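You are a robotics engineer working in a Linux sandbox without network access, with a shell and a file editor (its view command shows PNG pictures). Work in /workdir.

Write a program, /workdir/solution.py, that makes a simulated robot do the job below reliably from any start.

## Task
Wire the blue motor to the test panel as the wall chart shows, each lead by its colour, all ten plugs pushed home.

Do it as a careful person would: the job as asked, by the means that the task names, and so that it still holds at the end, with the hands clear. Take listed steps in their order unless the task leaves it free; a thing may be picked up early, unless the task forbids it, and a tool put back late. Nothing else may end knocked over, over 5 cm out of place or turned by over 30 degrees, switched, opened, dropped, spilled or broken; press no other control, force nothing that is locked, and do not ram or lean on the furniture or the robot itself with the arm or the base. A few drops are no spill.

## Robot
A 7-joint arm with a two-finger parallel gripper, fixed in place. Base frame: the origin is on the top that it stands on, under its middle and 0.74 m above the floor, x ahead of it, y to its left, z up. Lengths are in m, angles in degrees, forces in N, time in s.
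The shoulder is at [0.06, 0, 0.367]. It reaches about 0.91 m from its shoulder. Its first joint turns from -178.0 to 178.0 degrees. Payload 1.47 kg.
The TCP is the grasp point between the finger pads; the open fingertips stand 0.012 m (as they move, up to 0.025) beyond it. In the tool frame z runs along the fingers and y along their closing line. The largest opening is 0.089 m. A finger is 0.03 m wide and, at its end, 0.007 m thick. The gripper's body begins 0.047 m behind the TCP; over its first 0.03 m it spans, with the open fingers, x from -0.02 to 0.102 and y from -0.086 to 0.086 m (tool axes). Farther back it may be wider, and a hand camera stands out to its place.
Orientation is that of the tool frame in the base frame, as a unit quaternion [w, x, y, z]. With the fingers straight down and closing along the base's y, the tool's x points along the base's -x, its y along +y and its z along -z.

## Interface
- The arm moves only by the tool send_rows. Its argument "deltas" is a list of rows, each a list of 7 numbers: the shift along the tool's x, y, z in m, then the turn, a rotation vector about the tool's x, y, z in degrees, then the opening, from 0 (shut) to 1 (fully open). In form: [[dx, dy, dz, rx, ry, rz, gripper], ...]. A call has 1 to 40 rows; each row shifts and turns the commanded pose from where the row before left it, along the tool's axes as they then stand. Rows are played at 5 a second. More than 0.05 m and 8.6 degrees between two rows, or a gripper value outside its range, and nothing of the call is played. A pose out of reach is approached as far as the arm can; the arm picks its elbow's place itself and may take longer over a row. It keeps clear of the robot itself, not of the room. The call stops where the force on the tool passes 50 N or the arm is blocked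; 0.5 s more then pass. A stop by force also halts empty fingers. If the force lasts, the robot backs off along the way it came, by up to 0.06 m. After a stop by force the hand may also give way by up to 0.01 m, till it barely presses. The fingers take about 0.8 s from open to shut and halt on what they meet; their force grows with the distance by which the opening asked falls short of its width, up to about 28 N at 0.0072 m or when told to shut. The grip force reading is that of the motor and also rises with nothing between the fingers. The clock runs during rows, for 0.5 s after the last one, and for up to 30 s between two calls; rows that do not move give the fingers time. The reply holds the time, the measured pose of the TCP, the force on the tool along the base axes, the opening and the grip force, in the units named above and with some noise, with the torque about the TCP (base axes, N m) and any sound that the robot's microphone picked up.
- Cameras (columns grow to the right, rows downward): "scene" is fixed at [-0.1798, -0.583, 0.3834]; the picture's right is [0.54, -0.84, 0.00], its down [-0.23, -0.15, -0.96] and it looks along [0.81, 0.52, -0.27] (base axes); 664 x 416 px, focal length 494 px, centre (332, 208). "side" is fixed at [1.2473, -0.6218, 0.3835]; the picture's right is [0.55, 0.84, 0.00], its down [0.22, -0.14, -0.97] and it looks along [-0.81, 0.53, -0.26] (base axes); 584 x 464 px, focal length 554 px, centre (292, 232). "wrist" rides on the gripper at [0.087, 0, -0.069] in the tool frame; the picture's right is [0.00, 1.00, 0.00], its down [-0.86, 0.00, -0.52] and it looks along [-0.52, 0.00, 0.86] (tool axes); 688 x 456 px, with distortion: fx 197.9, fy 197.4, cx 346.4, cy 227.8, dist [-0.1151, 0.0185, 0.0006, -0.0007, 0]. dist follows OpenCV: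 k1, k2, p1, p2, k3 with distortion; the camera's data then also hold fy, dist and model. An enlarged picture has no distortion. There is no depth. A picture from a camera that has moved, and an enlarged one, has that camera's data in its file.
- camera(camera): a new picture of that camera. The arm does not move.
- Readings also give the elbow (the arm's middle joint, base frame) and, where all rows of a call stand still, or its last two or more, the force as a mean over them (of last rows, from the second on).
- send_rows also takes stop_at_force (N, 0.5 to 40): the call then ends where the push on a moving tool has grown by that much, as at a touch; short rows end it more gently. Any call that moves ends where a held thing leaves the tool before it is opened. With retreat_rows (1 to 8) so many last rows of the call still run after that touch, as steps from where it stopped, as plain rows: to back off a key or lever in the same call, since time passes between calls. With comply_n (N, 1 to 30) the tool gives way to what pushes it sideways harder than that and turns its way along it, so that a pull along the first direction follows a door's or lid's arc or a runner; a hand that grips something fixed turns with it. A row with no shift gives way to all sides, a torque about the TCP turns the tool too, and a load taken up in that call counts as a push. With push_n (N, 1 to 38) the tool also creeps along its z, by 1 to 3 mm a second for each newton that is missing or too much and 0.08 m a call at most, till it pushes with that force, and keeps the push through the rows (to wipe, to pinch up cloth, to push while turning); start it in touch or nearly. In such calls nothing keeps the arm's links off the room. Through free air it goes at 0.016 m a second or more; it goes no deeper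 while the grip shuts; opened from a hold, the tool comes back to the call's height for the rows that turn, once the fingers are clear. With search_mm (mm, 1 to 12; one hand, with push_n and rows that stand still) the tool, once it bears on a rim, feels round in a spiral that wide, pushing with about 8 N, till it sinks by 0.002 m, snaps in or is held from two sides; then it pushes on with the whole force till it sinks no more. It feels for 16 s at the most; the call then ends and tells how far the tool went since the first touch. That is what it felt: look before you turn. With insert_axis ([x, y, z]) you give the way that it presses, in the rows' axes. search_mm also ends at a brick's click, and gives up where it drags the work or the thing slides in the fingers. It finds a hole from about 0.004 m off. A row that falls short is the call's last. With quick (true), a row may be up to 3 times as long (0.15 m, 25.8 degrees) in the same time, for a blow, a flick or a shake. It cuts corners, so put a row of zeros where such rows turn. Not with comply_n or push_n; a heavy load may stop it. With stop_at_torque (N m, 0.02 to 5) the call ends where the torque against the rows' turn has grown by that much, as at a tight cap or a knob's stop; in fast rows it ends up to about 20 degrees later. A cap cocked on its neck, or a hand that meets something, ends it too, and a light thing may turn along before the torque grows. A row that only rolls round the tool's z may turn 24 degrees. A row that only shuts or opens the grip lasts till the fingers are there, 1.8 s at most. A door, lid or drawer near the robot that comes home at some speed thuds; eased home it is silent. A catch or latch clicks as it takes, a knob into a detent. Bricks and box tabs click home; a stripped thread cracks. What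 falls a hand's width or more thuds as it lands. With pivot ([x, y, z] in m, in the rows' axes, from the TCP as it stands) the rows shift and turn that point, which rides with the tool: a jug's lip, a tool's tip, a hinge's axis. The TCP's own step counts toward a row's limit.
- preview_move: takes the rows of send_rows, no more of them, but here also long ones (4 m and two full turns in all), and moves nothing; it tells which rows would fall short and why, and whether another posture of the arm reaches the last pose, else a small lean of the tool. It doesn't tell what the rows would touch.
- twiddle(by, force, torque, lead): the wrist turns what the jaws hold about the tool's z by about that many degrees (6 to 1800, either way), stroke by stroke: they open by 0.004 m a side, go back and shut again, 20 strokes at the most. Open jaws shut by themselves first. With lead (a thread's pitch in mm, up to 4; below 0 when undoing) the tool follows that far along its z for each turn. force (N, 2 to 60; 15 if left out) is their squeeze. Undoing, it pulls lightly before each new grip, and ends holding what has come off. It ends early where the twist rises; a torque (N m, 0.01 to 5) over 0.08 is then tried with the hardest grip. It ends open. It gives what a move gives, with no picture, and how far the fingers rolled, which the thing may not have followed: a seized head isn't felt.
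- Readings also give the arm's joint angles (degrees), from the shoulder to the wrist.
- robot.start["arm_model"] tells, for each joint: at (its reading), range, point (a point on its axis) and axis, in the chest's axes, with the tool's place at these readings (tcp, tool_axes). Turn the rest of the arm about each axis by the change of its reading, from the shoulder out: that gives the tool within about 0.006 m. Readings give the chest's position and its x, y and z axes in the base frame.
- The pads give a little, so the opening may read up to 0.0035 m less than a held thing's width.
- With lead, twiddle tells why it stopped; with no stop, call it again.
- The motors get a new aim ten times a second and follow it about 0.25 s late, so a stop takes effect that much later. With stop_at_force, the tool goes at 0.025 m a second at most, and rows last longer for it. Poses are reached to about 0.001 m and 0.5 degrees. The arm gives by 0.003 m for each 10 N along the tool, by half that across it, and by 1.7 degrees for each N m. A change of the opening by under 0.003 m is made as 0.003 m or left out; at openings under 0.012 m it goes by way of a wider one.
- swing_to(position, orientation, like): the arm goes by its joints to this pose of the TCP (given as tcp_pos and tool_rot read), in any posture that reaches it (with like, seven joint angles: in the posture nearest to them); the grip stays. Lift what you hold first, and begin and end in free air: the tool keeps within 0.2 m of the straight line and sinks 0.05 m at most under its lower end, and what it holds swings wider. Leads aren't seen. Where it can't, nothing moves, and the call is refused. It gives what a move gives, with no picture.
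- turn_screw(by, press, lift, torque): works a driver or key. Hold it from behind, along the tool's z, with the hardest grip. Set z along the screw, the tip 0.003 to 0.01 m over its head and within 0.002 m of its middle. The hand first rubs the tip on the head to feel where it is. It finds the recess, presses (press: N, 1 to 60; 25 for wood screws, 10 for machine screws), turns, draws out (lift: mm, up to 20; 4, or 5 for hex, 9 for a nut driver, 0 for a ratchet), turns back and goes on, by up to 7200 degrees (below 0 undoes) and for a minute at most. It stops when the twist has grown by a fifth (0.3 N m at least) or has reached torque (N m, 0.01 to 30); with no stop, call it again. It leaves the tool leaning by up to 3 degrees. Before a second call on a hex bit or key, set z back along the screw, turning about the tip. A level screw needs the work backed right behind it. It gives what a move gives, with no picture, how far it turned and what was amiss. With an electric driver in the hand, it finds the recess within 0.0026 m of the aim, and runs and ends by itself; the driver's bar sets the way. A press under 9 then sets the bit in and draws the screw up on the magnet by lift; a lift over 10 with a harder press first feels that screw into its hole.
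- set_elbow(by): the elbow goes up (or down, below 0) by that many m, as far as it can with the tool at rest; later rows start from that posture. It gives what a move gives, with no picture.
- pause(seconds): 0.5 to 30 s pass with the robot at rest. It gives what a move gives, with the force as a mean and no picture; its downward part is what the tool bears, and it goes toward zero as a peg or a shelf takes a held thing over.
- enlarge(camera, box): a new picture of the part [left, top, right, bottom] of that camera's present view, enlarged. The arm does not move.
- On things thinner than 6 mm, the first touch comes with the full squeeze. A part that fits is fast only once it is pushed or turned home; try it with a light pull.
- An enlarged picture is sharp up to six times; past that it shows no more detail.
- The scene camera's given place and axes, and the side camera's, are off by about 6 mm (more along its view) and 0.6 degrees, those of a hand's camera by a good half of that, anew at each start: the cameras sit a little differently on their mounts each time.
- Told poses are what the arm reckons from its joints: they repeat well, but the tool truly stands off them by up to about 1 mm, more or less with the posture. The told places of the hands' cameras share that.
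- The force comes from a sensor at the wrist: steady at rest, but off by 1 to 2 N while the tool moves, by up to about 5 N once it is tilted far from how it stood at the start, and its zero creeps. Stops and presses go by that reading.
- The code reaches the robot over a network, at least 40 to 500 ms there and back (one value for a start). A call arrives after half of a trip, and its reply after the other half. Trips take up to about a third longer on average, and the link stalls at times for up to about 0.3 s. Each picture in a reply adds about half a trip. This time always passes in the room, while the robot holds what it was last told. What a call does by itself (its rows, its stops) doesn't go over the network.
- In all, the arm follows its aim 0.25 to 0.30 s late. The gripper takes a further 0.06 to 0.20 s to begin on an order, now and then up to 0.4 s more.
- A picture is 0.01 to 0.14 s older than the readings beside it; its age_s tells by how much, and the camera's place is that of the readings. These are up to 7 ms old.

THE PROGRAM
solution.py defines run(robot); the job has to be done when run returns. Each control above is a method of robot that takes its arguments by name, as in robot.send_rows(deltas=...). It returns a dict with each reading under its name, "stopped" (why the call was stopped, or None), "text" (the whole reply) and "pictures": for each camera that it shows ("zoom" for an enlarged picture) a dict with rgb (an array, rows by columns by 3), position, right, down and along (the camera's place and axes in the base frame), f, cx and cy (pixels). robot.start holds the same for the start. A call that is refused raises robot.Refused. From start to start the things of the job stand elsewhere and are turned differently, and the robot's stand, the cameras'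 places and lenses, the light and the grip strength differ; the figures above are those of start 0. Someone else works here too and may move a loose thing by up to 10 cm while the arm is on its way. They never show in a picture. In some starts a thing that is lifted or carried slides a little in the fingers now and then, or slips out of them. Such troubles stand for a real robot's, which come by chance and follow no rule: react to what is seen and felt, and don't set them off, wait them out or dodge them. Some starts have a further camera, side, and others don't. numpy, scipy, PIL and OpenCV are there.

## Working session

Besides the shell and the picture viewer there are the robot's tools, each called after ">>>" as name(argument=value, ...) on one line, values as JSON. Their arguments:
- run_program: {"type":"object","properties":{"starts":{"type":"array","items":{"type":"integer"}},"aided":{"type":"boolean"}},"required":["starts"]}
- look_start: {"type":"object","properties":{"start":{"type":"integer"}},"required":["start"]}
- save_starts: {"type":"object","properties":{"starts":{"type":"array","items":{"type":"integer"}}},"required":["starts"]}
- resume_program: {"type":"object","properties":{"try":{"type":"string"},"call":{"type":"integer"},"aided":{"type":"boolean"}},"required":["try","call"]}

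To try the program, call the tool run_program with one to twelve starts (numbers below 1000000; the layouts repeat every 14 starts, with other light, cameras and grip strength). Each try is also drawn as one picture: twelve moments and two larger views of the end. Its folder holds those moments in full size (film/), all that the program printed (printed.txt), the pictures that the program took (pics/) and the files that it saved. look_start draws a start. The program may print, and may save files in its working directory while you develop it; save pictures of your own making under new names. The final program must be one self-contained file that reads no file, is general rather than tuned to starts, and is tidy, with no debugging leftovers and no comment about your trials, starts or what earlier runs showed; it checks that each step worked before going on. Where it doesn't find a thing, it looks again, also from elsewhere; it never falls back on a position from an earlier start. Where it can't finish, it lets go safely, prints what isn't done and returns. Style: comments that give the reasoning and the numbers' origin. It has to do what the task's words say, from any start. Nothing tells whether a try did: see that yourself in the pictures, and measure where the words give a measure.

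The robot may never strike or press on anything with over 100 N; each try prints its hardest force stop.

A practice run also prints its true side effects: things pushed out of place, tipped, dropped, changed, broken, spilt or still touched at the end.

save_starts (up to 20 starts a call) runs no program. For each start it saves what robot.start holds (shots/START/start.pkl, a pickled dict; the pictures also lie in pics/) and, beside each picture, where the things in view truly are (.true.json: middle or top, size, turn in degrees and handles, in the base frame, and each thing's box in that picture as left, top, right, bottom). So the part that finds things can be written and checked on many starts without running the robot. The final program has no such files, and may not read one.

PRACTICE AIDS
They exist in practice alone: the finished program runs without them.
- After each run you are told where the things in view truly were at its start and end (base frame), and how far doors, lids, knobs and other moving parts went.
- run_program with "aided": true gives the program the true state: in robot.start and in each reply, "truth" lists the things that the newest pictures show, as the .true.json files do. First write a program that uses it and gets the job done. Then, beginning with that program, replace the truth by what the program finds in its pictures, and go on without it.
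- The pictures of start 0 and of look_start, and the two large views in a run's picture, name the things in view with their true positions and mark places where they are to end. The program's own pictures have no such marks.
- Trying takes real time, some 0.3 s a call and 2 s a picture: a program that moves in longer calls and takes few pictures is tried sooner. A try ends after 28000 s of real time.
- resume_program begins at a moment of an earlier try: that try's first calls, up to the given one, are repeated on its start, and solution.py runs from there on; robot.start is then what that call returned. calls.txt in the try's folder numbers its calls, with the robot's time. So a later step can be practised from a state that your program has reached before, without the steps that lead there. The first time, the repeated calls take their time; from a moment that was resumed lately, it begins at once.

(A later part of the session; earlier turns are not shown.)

View /workdir/v/b.png

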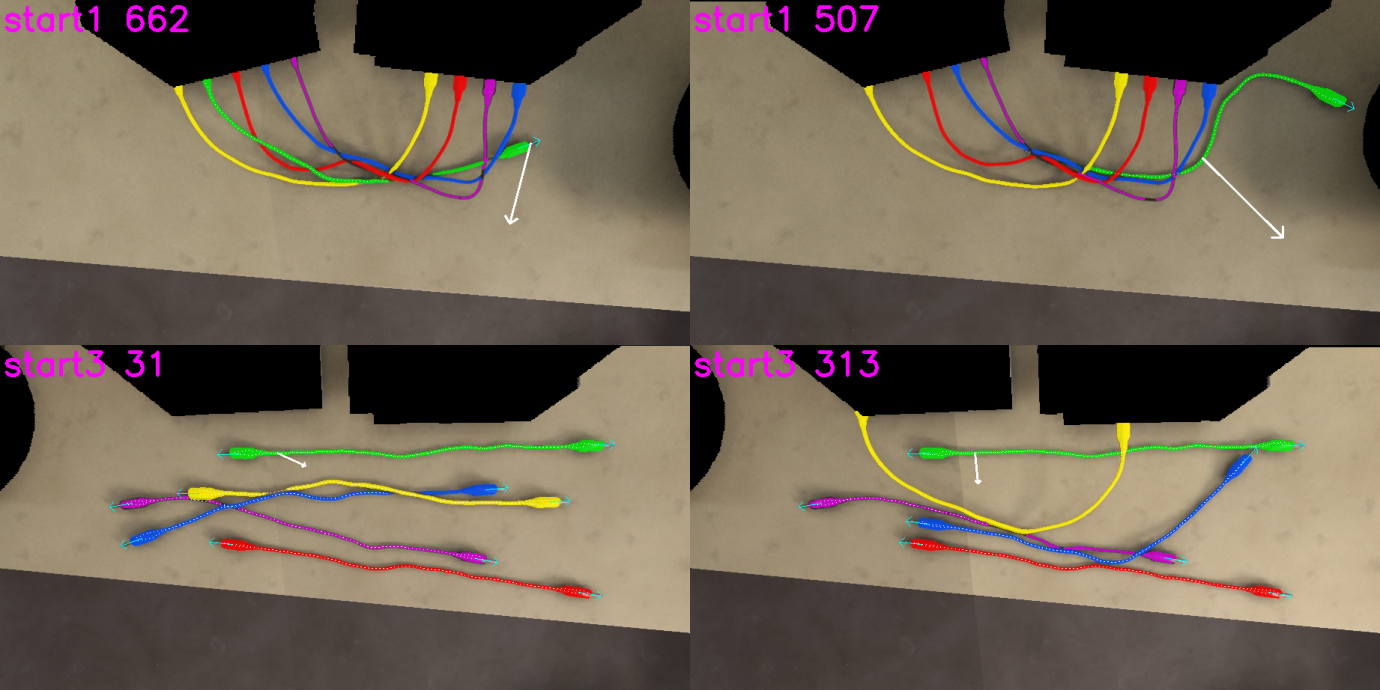

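```bash
cd /workdir && ls && wc -l src/*.py && cat dev/build.sh dev/debug.py
```

```text
dev
pics
runs
shots
solution.py
src
start0
v
   74 src/00_head.py
  105 src/10_picture.py
   63 src/20_bench.py
  244 src/30_arm.py
  156 src/40_devices.py
  112 src/50_chart.py
  213 src/60_leads.py
  237 src/70_plans.py
  393 src/80_job.py
    9 src/90_run.py
 1606 total
#!/bin/bash
# builds dev/lib.py (all of src) and solution.py (src + optional extra files)
cd /workdir; cat src/*.py > dev/lib.py; cat src/*.py "$@" > solution.py; python3 -m py_compile solution.py && rm -rf __pycache__


# ---- development only
import pickle as _pickle
_JOB=[None]; _N=[0]
def log(*a):
    j=_JOB[0]
    with open('log.txt','a') as f: print(f"[{_N[0]} t{j.arm.reply['clock']:.0f}]",*a,file=f)
class _Spy:
    def __init__(s,robot): s.__dict__['r']=robot
    def __getattr__(s,k):
        v=getattr(s.r,k)
        if k in ('start','Refused') or not callable(v): return v
        def f(**kw):
            _N[0]+=1
            r=v(**kw)
            with open('trace.txt','a') as g:
                print(_N[0],k,{a:b for a,b in kw.items() if a not in ('deltas',)},len(kw.get('deltas',[])),'t',r.get('clock'),r.get('tcp_pos'),'F',r.get('force'),'gap',r.get('finger_gap'),'J',r.get('joint angles'),'STOP' if r.get('stopped') else '',r.get('stopped') or '',[l for l in r['text'].splitlines() if 'heard' in l or 'short' in l or 'reach' in l],file=g)
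            if k=='enlarge':
                a=_JOB[0].arm
                _pickle.dump(dict(data=r['pictures']['zoom'],tcp=a.position,axes=a.axes,gap=a.gap,mount=a.mount,pose=(a.pose.position,a.pose.yaw,a.pose.lean),truth=r.get('truth')),open(f'look{_N[0]:04d}.pkl','wb'))
            return r
        return f
_init=Job.__init__
def _i(self,robot):
    _init(self,_Spy(robot)); _JOB[0]=self
Job.__init__=_i
_next=Job.next_step
def _n(self,leads):
    _pickle.dump(dict(bench=(self.bench.centre,self.bench.yaw),devices=[(d.centre,d.yaw,d.name) for d in self.devices],mount=self.arm.mount,
        ends=[(e.colour,e.device.name,e.index,e.home) for e in self.ends],gripped_at=self.gripped_at,n=_N[0]),open(f'state{_N[0]:04d}.pkl','wb'))
    return _next(self,leads)
Job.next_step=_n
```

```bash
cd /workdir && cat src/00_head.py src/10_picture.py src/20_bench.py
```

```text
"""Wire the blue motor to the test panel as the wall chart shows.

Plan: find the bench in the first pictures; find both rows of sockets with the hand camera, which
also calibrates that camera; read the chart; then, plug by plug, map the leads from above, take a
plug, carry it to its socket and push it in until it snaps. A plug that lies badly is first pulled
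to a better place by its cable. Lengths are in m, angles in radians, forces in N.
"""
import functools
import itertools
from dataclasses import dataclass

import cv2
import numpy as np
from scipy import ndimage
from scipy.optimize import least_squares, linear_sum_assignment
from scipy.sparse.csgraph import connected_components, dijkstra
from scipy.spatial import cKDTree
from scipy.spatial.transform import Rotation

UP = np.array([0.0, 0.0, 1.0])
DEG = np.pi / 180
COLOURS = ("red", "green", "blue", "yellow", "black")

# Sizes of the parts, measured in enlarged pictures. A plug is a pin, an eight-sided body and a
# tapered boot; its place is its middle, 0.030 m behind the pin's tip.
PLUG_RADIUS = 0.0065
PLUG_TIP, PLUG_FRONT, PLUG_REAR, PLUG_END = 0.030, 0.012, -0.018, -0.030
CABLE_RADIUS = 0.0022
LEAD_LENGTH = 0.466          # from plug middle to plug middle, laid straight
SOCKET_HEIGHT = 0.062
SOCKET_PITCH = 0.0344
RING_RADIUS = 0.0085         # the dark ring printed round each socket
DEVICE_TOP = 0.14

# The robot's own base plate, which overhangs the bench (ranges of x, y and z), and its round foot.
BASE_PLATE = ((-0.15, 0.140), (-0.130, 0.217), (0.070, 0.102))
FOOT_RADIUS = 0.128
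ARM_BASE = ((-0.01, 0.13), (-0.07, 0.07), (0.10, 0.44))
SHOULDER = np.array([0.06, 0.0, 0.367])


class Trouble(Exception):
    """A step did not work; the message says which."""


def wrap(angle):
    return (angle + np.pi) % (2 * np.pi) - np.pi


def heading(yaw):
    return np.array([np.cos(yaw), np.sin(yaw), 0.0])


def yaw_of(vector):
    return float(np.arctan2(vector[1], vector[0]))


def at_height(point, z):
    return np.array([point[0], point[1], z], float)


def turn(rotation_vector):
    return cv2.Rodrigues(np.asarray(rotation_vector, float))[0]


def tool_axes(yaw, lean):
    """The tool pointing down with its -x (the side away from the hand camera) towards yaw, and its
    fingertips swung that way by lean. A held plug's pin then points towards yaw."""
    ahead = heading(yaw)
    z = ahead * np.sin(lean) - UP * np.cos(lean)
    x = -ahead * np.cos(lean) - UP * np.sin(lean)
    return np.column_stack([x, np.cross(z, x), z])


# ------------------------------------------------------------------------------------- pictures

class Picture:
    """A picture and its camera. mount corrects the told camera: a shift and a turn in its axes."""

    def __init__(self, data, mount=None):
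        self.data = data
        self.rgb = data["rgb"]
        self.height, self.width = self.rgb.shape[:2]
        self.focal = np.array([data["f"], data.get("fy", data["f"])], float)
        self.centre = np.array([data["cx"], data["cy"]], float)
        self.dist = np.array(data["dist"], float) if data.get("dist") is not None else None
        self.position = np.array(data["position"], float)
        self.axes = np.column_stack([data["right"], data["down"], data["along"]]).astype(float)
        if mount is not None:
            self.position = self.position + self.axes @ mount[:3]
            self.axes = self.axes @ turn(mount[3:])
        self.hidden = np.zeros((self.height, self.width), np.uint8)   # where the hand is in the way

    def project(self, points):
        """Pixels of points; those behind the camera land far outside the picture."""
        local = (np.asarray(points, float) - self.position) @ self.axes
        depth = local[..., 2:]
        xy = np.where(depth > 1e-3, local[..., :2] / np.maximum(depth, 1e-3), 20.0)
        if self.dist is not None:
            k1, k2, p1, p2, k3 = self.dist
            x, y = xy[..., 0], xy[..., 1]
            r2 = x * x + y * y
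            k = 1 + r2 * (k1 + r2 * (k2 + r2 * k3))
            xy = np.stack([x * k + 2 * p1 * x * y + p2 * (r2 + 2 * x * x),
                           y * k + p1 * (r2 + 2 * y * y) + 2 * p2 * x * y], -1)
        return xy * self.focal + self.centre

    def rays(self, pixels):
        xy = (np.asarray(pixels, float).reshape(-1, 2) - self.centre) / self.focal
        if self.dist is not None:
            xy = cv2.undistortPointsIter(xy[:, None], np.eye(3), self.dist, None, None,
                                         (cv2.TERM_CRITERIA_COUNT, 30, 0))[:, 0]
        return np.column_stack([xy, np.ones(len(xy))]) @ self.axes.T

    def on_plane(self, pixels, point, normal):
        """Where the pixels' rays meet a plane; NaN where they run away from it."""
        rays = self.rays(pixels)
        reach = (np.asarray(point) - self.position) @ normal / (rays @ normal + 1e-12)
        return self.position + rays * np.where(reach > 0, reach, np.nan)[:, None]

    def at_level(self, pixels, z):
        return self.on_plane(pixels, z * UP, UP)

    def sample(self, points):
        """The colours seen at a grid of points, and which of them are in view."""
        pixels = np.clip(self.project(points), -1e4, 1e4).astype(np.float32)
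        colours = cv2.remap(self.rgb.astype(np.float32), pixels, None, cv2.INTER_LINEAR)
        seen = cv2.remap(1 - self.hidden, pixels, None, cv2.INTER_NEAREST) > 0
        seen &= (pixels[..., 0] > 1) & (pixels[..., 0] < self.width - 2)
        seen &= (pixels[..., 1] > 1) & (pixels[..., 1] < self.height - 2)
        return colours, seen

    def outline(self, corners):
        """The mask of a convex solid given by its corners. What lies behind the camera is cut off."""
        depth = (corners - self.position) @ self.axes[:, 2] - 0.02
        cuts = [corners[i] + (corners[j] - corners[i]) * depth[i] / (depth[i] - depth[j])
                for i in np.flatnonzero(depth > 0) for j in np.flatnonzero(depth <= 0)]
        mask = np.zeros((self.height, self.width), np.uint8)
        if np.any(depth > 0):
            pixels = self.project(np.array([*corners[depth > 0], *cuts])).astype(np.float32)
            frame = np.array([(0, 0), (self.width, 0), (self.width, self.height), (0, self.height)], np.float32)
            area, part = cv2.intersectConvexConvex(cv2.convexHull(pixels), frame)
            if area > 0:
                cv2.fillConvexPoly(mask, np.round(part).astype(np.int32), 1)
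        return mask


def grid(origin, first, second, first_range, second_range, step):
    """Points of a plane: the columns run along first, the rows along second."""
    a = np.arange(first_range[0], first_range[1] + step / 2, step)
    b = np.arange(second_range[0], second_range[1] + step / 2, step)
    return origin + a[None, :, None] * first + b[:, None, None] * second


def box_corners(ranges):
    return np.array(list(itertools.product(*ranges)), float)


def disc(diameter):
    size = int(diameter) // 2 * 2 + 1
    return cv2.getStructuringElement(cv2.MORPH_ELLIPSE, (size, size))


def largest_part(mask):
    count, labels, stats, _ = cv2.connectedComponentsWithStats(mask.astype(np.uint8))
    return labels == 1 + np.argmax(stats[1:, cv2.CC_STAT_AREA]) if count > 1 else labels > 0


def log_colour(rgb, floor=10):
    """In logarithms a colour cast or a shadow is a constant to subtract; the floor keeps the
    grain of dark pixels from passing for colour."""
    return np.log(np.asarray(rgb, np.float32) + floor)


def warmth(logs):
    """Yellow against blue: the bench top has more of it than anything else of its size."""
    return (logs[..., 0] + logs[..., 1]) / 2 - logs[..., 2]


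# ------------------------------------------------------------------------------------ the bench

@dataclass
class Bench:
    """The work's frame: centre lies among the leads; seen by someone who faces the wall, inward
    runs to the wall and along to the right."""
    centre: np.ndarray
    yaw: float

    @property
    def inward(self):
        return heading(self.yaw)

    @property
    def along(self):
        return heading(self.yaw - np.pi / 2)

    def point(self, along, inward, z):
        return at_height(self.centre + along * self.along + inward * self.inward, z)


def find_bench(picture):
    """A rough Bench from an overview, or None: the leads are thin coloured lines on the warm bench
    top and lie along it, and the big blue motor stands on the wall's side of them."""
    ground = log_colour(cv2.medianBlur(picture.rgb, 21))
    contrast = log_colour(cv2.GaussianBlur(picture.rgb, (0, 0), 0.7)) - ground
    warm = warmth(ground)
    bench_warmth = np.percentile(warm, 96)
    top = largest_part(warm > bench_warmth - 0.12)
    top = cv2.erode(cv2.morphologyEx(top.astype(np.uint8), cv2.MORPH_CLOSE, disc(15)), disc(5)) > 0
    leads = []
    for channel, least in ((0, 0.30), (1, 0.14), (2, 0.25)):
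        others = np.delete(contrast, channel, axis=2).max(axis=2)
        rows, columns = np.nonzero(top & (contrast[..., channel] - others > least))
        if len(rows) < 25:
            continue
        points = picture.at_level(np.column_stack([columns, rows]), CABLE_RADIUS)
        points = points[np.linalg.norm(points, axis=1) < 1.05]
        # One point for each 0.01 m, so that the end nearer to the camera weighs no more.
        cells = np.unique(np.round(points / 0.01), axis=0) * 0.01
        if len(cells) >= 15:
            cells = cells[np.linalg.norm(cells - np.median(cells, axis=0), axis=1) < 0.33]
        if len(cells) >= 15:
            leads.append(cells)
    if len(leads) < 2:
        return None
    centre = np.mean([cells.mean(axis=0) for cells in leads], axis=0)
    spread = sum(np.cov(cells[:, :2].T) for cells in leads)
    sizes, directions = np.linalg.eigh(spread)
    if sizes[1] < 0.08 ** 2 * len(leads) or sizes[0] > 0.25 * sizes[1]:
        return None
    rows, columns = np.nonzero((warm < bench_warmth - 0.62) & (ground[..., 1] > ground[..., 0] + 0.15))
    if len(rows) < 100:
        return None
    motor = picture.at_level(np.column_stack([columns, rows]), 0.09)
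    motor = motor[np.linalg.norm(motor - centre, axis=1) < 0.45]
    if len(motor) < 100:
        return None
    inward = np.append(directions[:, 0], 0.0)
    inward *= np.sign((np.median(motor, axis=0) - centre) @ inward)
    return Bench(at_height(centre, 0.0), yaw_of(inward))
```

```bash
cd /workdir && cat src/30_arm.py src/40_devices.py
```

```text
# -------------------------------------------------------------------------------------- the arm

FULL_GAP = 0.0889


def tip_reach(gap):
    """How far the fingertips stand beyond the TCP: the linkage swings them out as it shuts."""
    return float(np.interp(gap, [0.0, 0.013, 0.027, 0.05, FULL_GAP], [0.0255, 0.0254, 0.025, 0.0225, 0.012]))


def hand_boxes(gap):
    """The hand as boxes in tool axes, measured in side views: fingers, linkages, body, the block
    on its back, and the camera with its stalk."""
    half, tip = gap / 2, tip_reach(gap)
    boxes = [((-0.022, 0.034), (-0.050, 0.050), (-0.077, -0.047)),
             ((-0.045, 0.034), (-0.050, 0.050), (-0.200, -0.077)),
             ((-0.063, -0.030), (-0.022, 0.022), (-0.127, -0.085)),
             ((0.066, 0.106), (-0.016, 0.016), (-0.105, -0.062)),
             ((0.034, 0.080), (-0.008, 0.008), (-0.135, -0.090))]
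    for side in (-1, 1):
        boxes += [((-0.015, 0.015), (side * half, side * (half + 0.007)), (tip - 0.010, tip)),
                  ((-0.015, 0.015), (side * half, side * (half + 0.013)), (tip - 0.045, tip - 0.008)),
                  ((-0.015, 0.015), (side * half, side * (half + 0.030)), (tip - 0.060, tip - 0.035)),
                  ((-0.015, 0.015), (side * half, side * (half + 0.045)), (-0.060, tip - 0.052))]
    return boxes


@dataclass
class Pose:
    """A pose of the tool as in tool_axes. The yaw is not wrapped: it tells which way round the
    wrist has to turn to get there."""
    position: np.ndarray
    yaw: float
    lean: float

    @property
    def axes(self):
        return tool_axes(self.yaw, self.lean)

    @property
    def roll(self):
        """About the last joint's angle, which is 0 with the camera facing away from the robot."""
        return yaw_of(self.position - SHOULDER) - self.yaw + np.pi

    def shifted(self, shift):
        return Pose(self.position + shift, self.yaw, self.lean)

    def at_height(self, z):
        return Pose(at_height(self.position, z), self.yaw, self.lean)

    def rolled_near(self, roll=0.0):
        """The same pose, reached with the last joint as near as can be to roll."""
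        return Pose(self.position, self.yaw + self.roll - roll - wrap(self.roll - roll), self.lean)

    def towards(self, other, part):
        return Pose(self.position + part * (other.position - self.position),
                    self.yaw + part * (other.yaw - self.yaw), self.lean + part * (other.lean - self.lean))


class Kinematics:
    """The arm's joints as robot.start tells them. Left to itself the arm swings its elbow far out,
    into the wall, when a joint runs out of travel; so poses are only used if a posture with the
    elbow near its upright plane has room in every joint."""
    LOWEST = np.radians([-165, -100, -60, 35, -140, -60, -169])
    HIGHEST = np.radians([165, 100, 60, 178, 140, 150, 169])

    def __init__(self, start, position, axes):
        model, chest = start["arm_model"], np.array(start["chest axes"], float)
        self.home = np.radians(model["at"])
        self.points = np.array(model["point"]) @ chest + start["chest position"]
        self.directions = np.array(model["axis"]) @ chest
        self.directions /= np.linalg.norm(self.directions, axis=1, keepdims=True)
        self.tool = position, axes

    def forward(self, joints):
        """The tool's place and axes, and a point and the direction of each joint's axis."""
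        rotation, shift, points, directions = np.eye(3), np.zeros(3), [], []
        for point, direction, angle in zip(self.points, self.directions, joints - self.home):
            points.append(rotation @ point + shift)
            directions.append(rotation @ direction)
            step = turn(direction * angle)
            shift = shift + rotation @ (point - step @ point)
            rotation = rotation @ step
        return rotation @ self.tool[0] + shift, rotation @ self.tool[1], np.array(points), np.array(directions)

    def posture(self, pose):
        """Joint angles for a pose, or None. The third joint is only used to spare the last."""
        for swivel in (0.0, 20 * DEG, 35 * DEG):
            joints = self._solve(pose, swivel * -np.sign(pose.roll))
            if joints is not None and np.all((joints > self.LOWEST) & (joints < self.HIGHEST)):
                return joints
            if joints is None or abs(joints[6]) < self.HIGHEST[6]:
                return None
        return None

    def _solve(self, pose, swivel):
        free, axes = [0, 1, 3, 4, 5, 6], pose.axes
        joints = np.array([yaw_of(pose.position - SHOULDER) - swivel / 2, 0.4, swivel, 2.0, 0.0, 0.7, pose.roll])
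        for _ in range(40):
            position, now, points, directions = self.forward(joints)
            # Turns are weighed as if they moved a point 0.3 m away.
            error = np.r_[pose.position - position, 0.3 * cv2.Rodrigues(axes @ now.T)[0].ravel()]
            if np.linalg.norm(error) < 3e-4:
                return joints
            slope = np.r_[np.cross(directions, position - points).T, 0.3 * directions.T][:, free]
            step = slope.T @ np.linalg.solve(slope @ slope.T + 1e-4 * np.eye(6), error)
            joints[free] += step * min(1.0, 0.4 / np.abs(step).max())
        return None


class Arm:
    """Moves by absolute poses, and looks. Rows count from the commanded pose, so that is kept."""

    def __init__(self, robot):
        self.robot = robot
        self.reply = robot.start
        self.kinematics = Kinematics(robot.start, self.position, self.axes)
        self.pose = Pose(self.position, yaw_of(-self.axes[:, 0]), 0.0).rolled_near(self.joints[6])
        self.commanded = self.position, self.axes
        self.asked_gap = FULL_GAP
        self.mount = np.zeros(6)
        self.lens = dict(robot.start["pictures"]["wrist"])
        camera = Picture(self.lens)
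        self.camera_place = (camera.position - self.position) @ self.axes
        self.camera_axes = self.axes.T @ camera.axes

    @property
    def position(self):
        return np.array(self.reply["tcp_pos"], float)

    @property
    def axes(self):
        w, x, y, z = self.reply["tool_rot"]
        return Rotation.from_quat([x, y, z, w]).as_matrix()

    @property
    def joints(self):
        return np.radians(self.reply["joint angles"])

    @property
    def force(self):
        return np.array(self.reply["force"], float)

    @property
    def gap(self):
        return float(self.reply["finger_gap"])

    def move(self, *poses, step=0.04, guard=None):
        """Goes straight through the poses, step per row at most. With guard, a push of that many N
        stops it. Returns whether it got there; heard holds the sounds on the way."""
        path, before = [], self.pose
        for pose in poses:
            swing = np.hypot(pose.yaw - before.yaw, pose.lean - before.lean)
            count = max(np.linalg.norm(pose.position - before.position) / step, swing / (7.5 * DEG), 1)
            count = int(np.ceil(count - 1e-6))
            path += [before.towards(pose, (i + 1) / count) for i in range(count)]
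            before = pose
        self.heard = ""
        for first in range(0, len(path), 40):
            piece, rows = path[first:first + 40], []
            position, axes = self.commanded
            for pose in piece:
                turned = np.degrees(cv2.Rodrigues(axes.T @ pose.axes)[0].ravel())
                rows.append([*map(float, (pose.position - position) @ axes), *map(float, turned),
                             self.asked_gap / FULL_GAP])
                position, axes = pose.position, pose.axes
            options = {} if guard is None else {"stop_at_force": guard}
            self.reply = self.robot.send_rows(deltas=rows, **options)
            self.heard += " ".join(line for line in self.reply["text"].splitlines() if "heard" in line)
            if self.reply["stopped"] or "out of reach" in self.reply["text"]:
                self._start_afresh([self.pose] + piece)
                return False
            self.pose, self.commanded = piece[-1], (position, axes)
        return True

    def _start_afresh(self, path):
        """After a stop the commanded pose is about the measured one, somewhere on the path."""
        nearest = min(path, key=lambda pose: np.linalg.norm(pose.position - self.position)
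                      + 0.1 * np.linalg.norm(pose.axes - self.axes))
        self.commanded = self.position, self.axes
        yaw = nearest.yaw + wrap(yaw_of(self.axes[:, 1]) - np.pi / 2 - nearest.yaw)
        self.pose = Pose(self.position, yaw, float(np.arcsin(-self.axes[2, 0])))

    def settle(self, pose, tolerance, step=0.01, guard=None):
        """Goes to a pose and takes out what friction in the joints leaves over, up to 1 mm."""
        aim = pose
        for _ in range(4):
            if not self.move(aim, step=step, guard=guard):
                return False
            error = pose.position - self.position
            if np.linalg.norm(error) < tolerance:
                break
            aim = aim.shifted(0.7 * error)
        return True

    def swing(self, pose):
        """Goes by the joints, high over the bench, which also brings the elbow back to its place."""
        joints = self.kinematics.posture(pose)
        if joints is None:
            raise Trouble("a pose is out of reach")
        x, y, z, w = Rotation.from_matrix(pose.axes).as_quat()
        try:
            self.reply = self.robot.swing_to(position=pose.position.tolist(), orientation=[w, x, y, z],
                                             like=np.degrees(joints).tolist())
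        except self.robot.Refused as refusal:
            raise Trouble(f"the arm refused a move ({refusal})") from refusal
        if self.reply["stopped"]:
            self._start_afresh([self.pose.towards(pose, part) for part in np.linspace(0, 1, 20)])
            raise Trouble("the arm was stopped on its way")
        self.pose, self.commanded = pose, (pose.position, pose.axes)

    def travel(self, pose):
        """Swings to a pose. A wrist that turns much while the arm is bent over throws the hand
        wide, so then the tool first goes there upright and only turns once it is there."""
        if abs(pose.roll - self.pose.roll) > 100 * DEG and np.linalg.norm(pose.position - self.position) > 0.15:
            upright = Pose(pose.position, pose.yaw + pose.roll - np.clip(self.pose.roll, -2.6, 2.6), 0.0)
            if self.kinematics.posture(upright) is not None:
                self.swing(upright)
        self.swing(pose)

    def grip(self, gap):
        self.asked_gap = gap
        self.reply = self.robot.send_rows(deltas=[[0, 0, 0, 0, 0, 0, gap / FULL_GAP]])

    def pose_for_camera(self, place, yaw, lean):
        return Pose(place - tool_axes(yaw, lean) @ self.camera_place, yaw, lean).rolled_near()

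    def look(self, points):
        """An enlarged picture from the hand camera that takes in the points."""
        axes = self.axes @ self.camera_axes
        whole = Picture({**self.lens, "position": self.position + self.axes @ self.camera_place,
                         "right": axes[:, 0], "down": axes[:, 1], "along": axes[:, 2]}, self.mount)
        size = np.array([whole.width, whole.height])
        pixels = np.clip(whole.project(points), 0, size)
        # Past six times an enlargement shows nothing more.
        half = np.maximum(np.ptp(pixels, axis=0), size / 6) / 2
        middle = np.clip((pixels.min(axis=0) + pixels.max(axis=0)) / 2, half, size - half)
        box = [int(value) for value in (*(middle - half), *(middle + half))]
        picture = Picture(self.robot.enlarge(camera="wrist", box=box)["pictures"]["zoom"], self.mount)
        for ranges in hand_boxes(self.gap)[:1] + hand_boxes(self.gap)[5:]:
            picture.hidden |= picture.outline(self.position + box_corners(ranges) @ self.axes.T)
        return picture


# ---------------------------------------------------------------------- the panel and the motor

@dataclass
class Device:
    """A row of five sockets: centre is the middle one, yaw points into the face."""
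    centre: np.ndarray
    yaw: float
    name: str = "device"
    blueness: float = 0.0

    @property
    def inward(self):
        return heading(self.yaw)

    @property
    def along(self):
        return heading(self.yaw - np.pi / 2)

    def socket(self, index):
        return self.centre + (index - 2) * SOCKET_PITCH * self.along

    @property
    def sockets(self):
        return np.array([self.socket(index) for index in range(5)])

    @property
    def label_plate(self):
        return self.from_local(box_corners(((-0.10, 0.10), (0, 0), (0.035, 0.107))))

    @property
    def boxes(self):
        """Its solid as ranges along, inward and up: the motor is a terminal box before a drum."""
        if self.name == "panel":
            return [((-0.102, 0.102), (0.0, 0.150), (0.0, DEVICE_TOP))]
        return [((-0.097, 0.097), (0.0, 0.045), (0.034, 0.107)),
                ((-0.125, 0.125), (0.030, 0.175), (0.0, DEVICE_TOP))]

    def from_local(self, points):
        return at_height(self.centre, 0.0) + np.asarray(points) @ np.array([self.along, self.inward, UP])

    def to_local(self, points):
        return (points - at_height(self.centre, 0.0)) @ np.array([self.along, self.inward, UP]).T


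def dark_ellipses(picture):
    """The middles of the dark ellipses on light ground that could be socket rings."""
    grey = cv2.GaussianBlur(picture.rgb.astype(np.float32).mean(axis=2), (0, 0), 0.8)
    paper = cv2.dilate(grey, np.ones((61, 61), np.uint8))
    contours, family = cv2.findContours((grey < 0.58 * paper).astype(np.uint8), cv2.RETR_CCOMP, cv2.CHAIN_APPROX_NONE)
    found = []
    for contour, (_, _, _, parent) in zip(contours, family[0] if contours else []):
        if parent >= 0 or len(contour) < 24:
            continue
        middle, axes, angle = cv2.fitEllipse(contour)
        place = picture.at_level(middle, SOCKET_HEIGHT)[0]
        if not np.all(np.isfinite(place)) or min(axes) < 5:
            continue
        expected = 2 * RING_RADIUS * picture.focal[0] / ((place - picture.position) @ picture.axes[:, 2])
        offsets = (contour[:, 0] - middle) @ turn(UP * angle * DEG)[:2, :2]
        misfit = (np.linalg.norm(2 * offsets / axes, axis=1) - 1) * min(axes) / 2
        if 0.65 < max(axes) / expected < 1.7 and np.std(misfit) < 0.3 + 0.006 * min(axes):
            found.append(middle)
    return np.array(found).reshape(-1, 2)


def find_devices(picture):
    """Every row of five rings that lie a socket pitch apart at the sockets' height."""
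    places = picture.at_level(dark_ellipses(picture), SOCKET_HEIGHT) if picture.rgb.size else []
    devices = []
    for first, last in itertools.combinations(places, 2):
        if abs(np.linalg.norm(last - first) / (4 * SOCKET_PITCH) - 1) > 0.10:
            continue
        row = np.linspace(first, last, 5)
        if np.linalg.norm(row[:, None] - places, axis=2).min(axis=1).max() < 0.004:
            inward = np.cross(UP, last - first)
            devices.append(Device(row[2], yaw_of(inward * np.sign(inward @ (row[2] - picture.position)))))
    return devices


def find_ring(picture, socket, device, reach=0.007):
    """The middle of the ring near socket, on the device's face, or None. The ring's outer edge is
    sought along rays, so that a part of it is enough when a plug or a finger hides the rest."""
    step = 0.0002
    angles = np.arange(72) * 5 * DEG
    spokes = np.cos(angles)[:, None] * device.along + np.sin(angles)[:, None] * UP
    # First the best place for the whole edge, then a circle through the edge itself.
    span = (-RING_RADIUS - reach - 0.003, RING_RADIUS + reach + 0.003)
    points = grid(socket, device.along, UP, span, span, step)
    colours, _ = picture.sample(points)
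    grey = colours.mean(axis=2)
    paper = np.percentile(grey, 90)
    half = int((RING_RADIUS + 0.0025) / step)
    radius = np.hypot(*np.mgrid[-half:half + 1, -half:half + 1]) * step - RING_RADIUS
    rim = np.where(np.abs(radius) < 0.002, np.sign(radius), 0).astype(np.float32)
    rim[rim > 0] /= (rim > 0).sum()
    rim[rim < 0] /= (rim < 0).sum()
    score = cv2.matchTemplate(np.minimum(grey / paper, 0.8).astype(np.float32), rim, cv2.TM_CCORR)
    row, column = np.unravel_index(np.argmax(score), score.shape)
    middle = points[row + half, column + half]
    radii = RING_RADIUS + np.arange(-0.002, 0.00201, 0.0001)
    colours, _ = picture.sample(middle + radii[None, :, None] * spokes[:, None])
    grey = colours.mean(axis=2)
    inner, outer = grey[:, :8].mean(axis=1), grey[:, -8:].mean(axis=1)
    clear = (inner < 0.5 * outer) & (outer > 0.45 * paper) & (np.ptp(grey[:, :8], axis=1) < 0.15 * outer)
    clear &= np.ptp(grey[:, -8:], axis=1) < 0.2 * outer
    if clear.sum() < 14:
        return None
    light = np.clip((grey - inner[:, None]) / np.maximum(outer - inner, 1)[:, None], 0, 1)
    edge = radii[-1] + 0.00005 - 0.0001 * light.sum(axis=1) - RING_RADIUS
    flat = np.column_stack([np.cos(angles), np.sin(angles)])[clear]
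    # The last unknown is the blur's share of the radius, held small where only an arc is seen.
    fit = least_squares(lambda x: np.r_[flat @ x[:2] + x[2] - edge[clear], 2 * x[2]], np.zeros(3),
                        loss="soft_l1", f_scale=0.00015, x_scale=0.001)
    if np.median(np.abs(fit.fun)) > 0.0003:
        return None
    return middle + fit.x[0] * device.along + fit.x[1] * UP


def ring_pixels(picture, device):
    """The pixels of all five rings of a device, or None."""
    rings = [find_ring(picture, socket, device) for socket in device.sockets]
    return None if any(ring is None for ring in rings) else picture.project(rings)


def calibrate(devices, sightings):
    """Fits the devices' places and the hand camera's mount to (picture, device, pixels) sightings
    from several sides. Moves the devices there; returns the mount and the mean misfit."""
    def fitted(x):
        return [Device(np.array([*x[7 + 3 * i:9 + 3 * i], x[6]]), x[9 + 3 * i]) for i in range(len(devices))]

    def misfits(x):
        models, errors = fitted(x), []
        for picture, device, pixels in sightings:
            camera, model = Picture(picture.data, x[:6]), models[[d is device for d in devices].index(True)]
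            depth = (model.centre - camera.position) @ camera.axes[:, 2]
            errors.append((camera.project(model.sockets) - pixels).ravel() * depth / camera.focal[0])
        return np.concatenate(errors)

    def weighed(x):
        # The mount is off by about 4 mm and 0.4 degrees, the arm's reckoning by up to 1 mm.
        return np.r_[misfits(x) / 0.0007, x[:3] / 0.004, x[3:6] / (0.4 * DEG), (x[6] - SOCKET_HEIGHT) / 0.0004]

    start = np.r_[np.zeros(6), SOCKET_HEIGHT, np.ravel([[*d.centre[:2], d.yaw] for d in devices])]
    x = least_squares(weighed, start, x_scale=0.001).x
    for device, model in zip(devices, fitted(x)):
        device.centre, device.yaw = model.centre, model.yaw
    return x[:6], float(np.sqrt(np.mean(misfits(x) ** 2)))


def blueness(picture, device):
    """How blue the top of the thing behind a row of sockets is."""
    colours, _ = picture.sample(grid(device.from_local([0, 0.09, 0.125]), device.along, device.inward,
                                     (-0.05, 0.05), (-0.02, 0.02), 0.004))
    return -float(np.median(warmth(log_colour(colours))))
```

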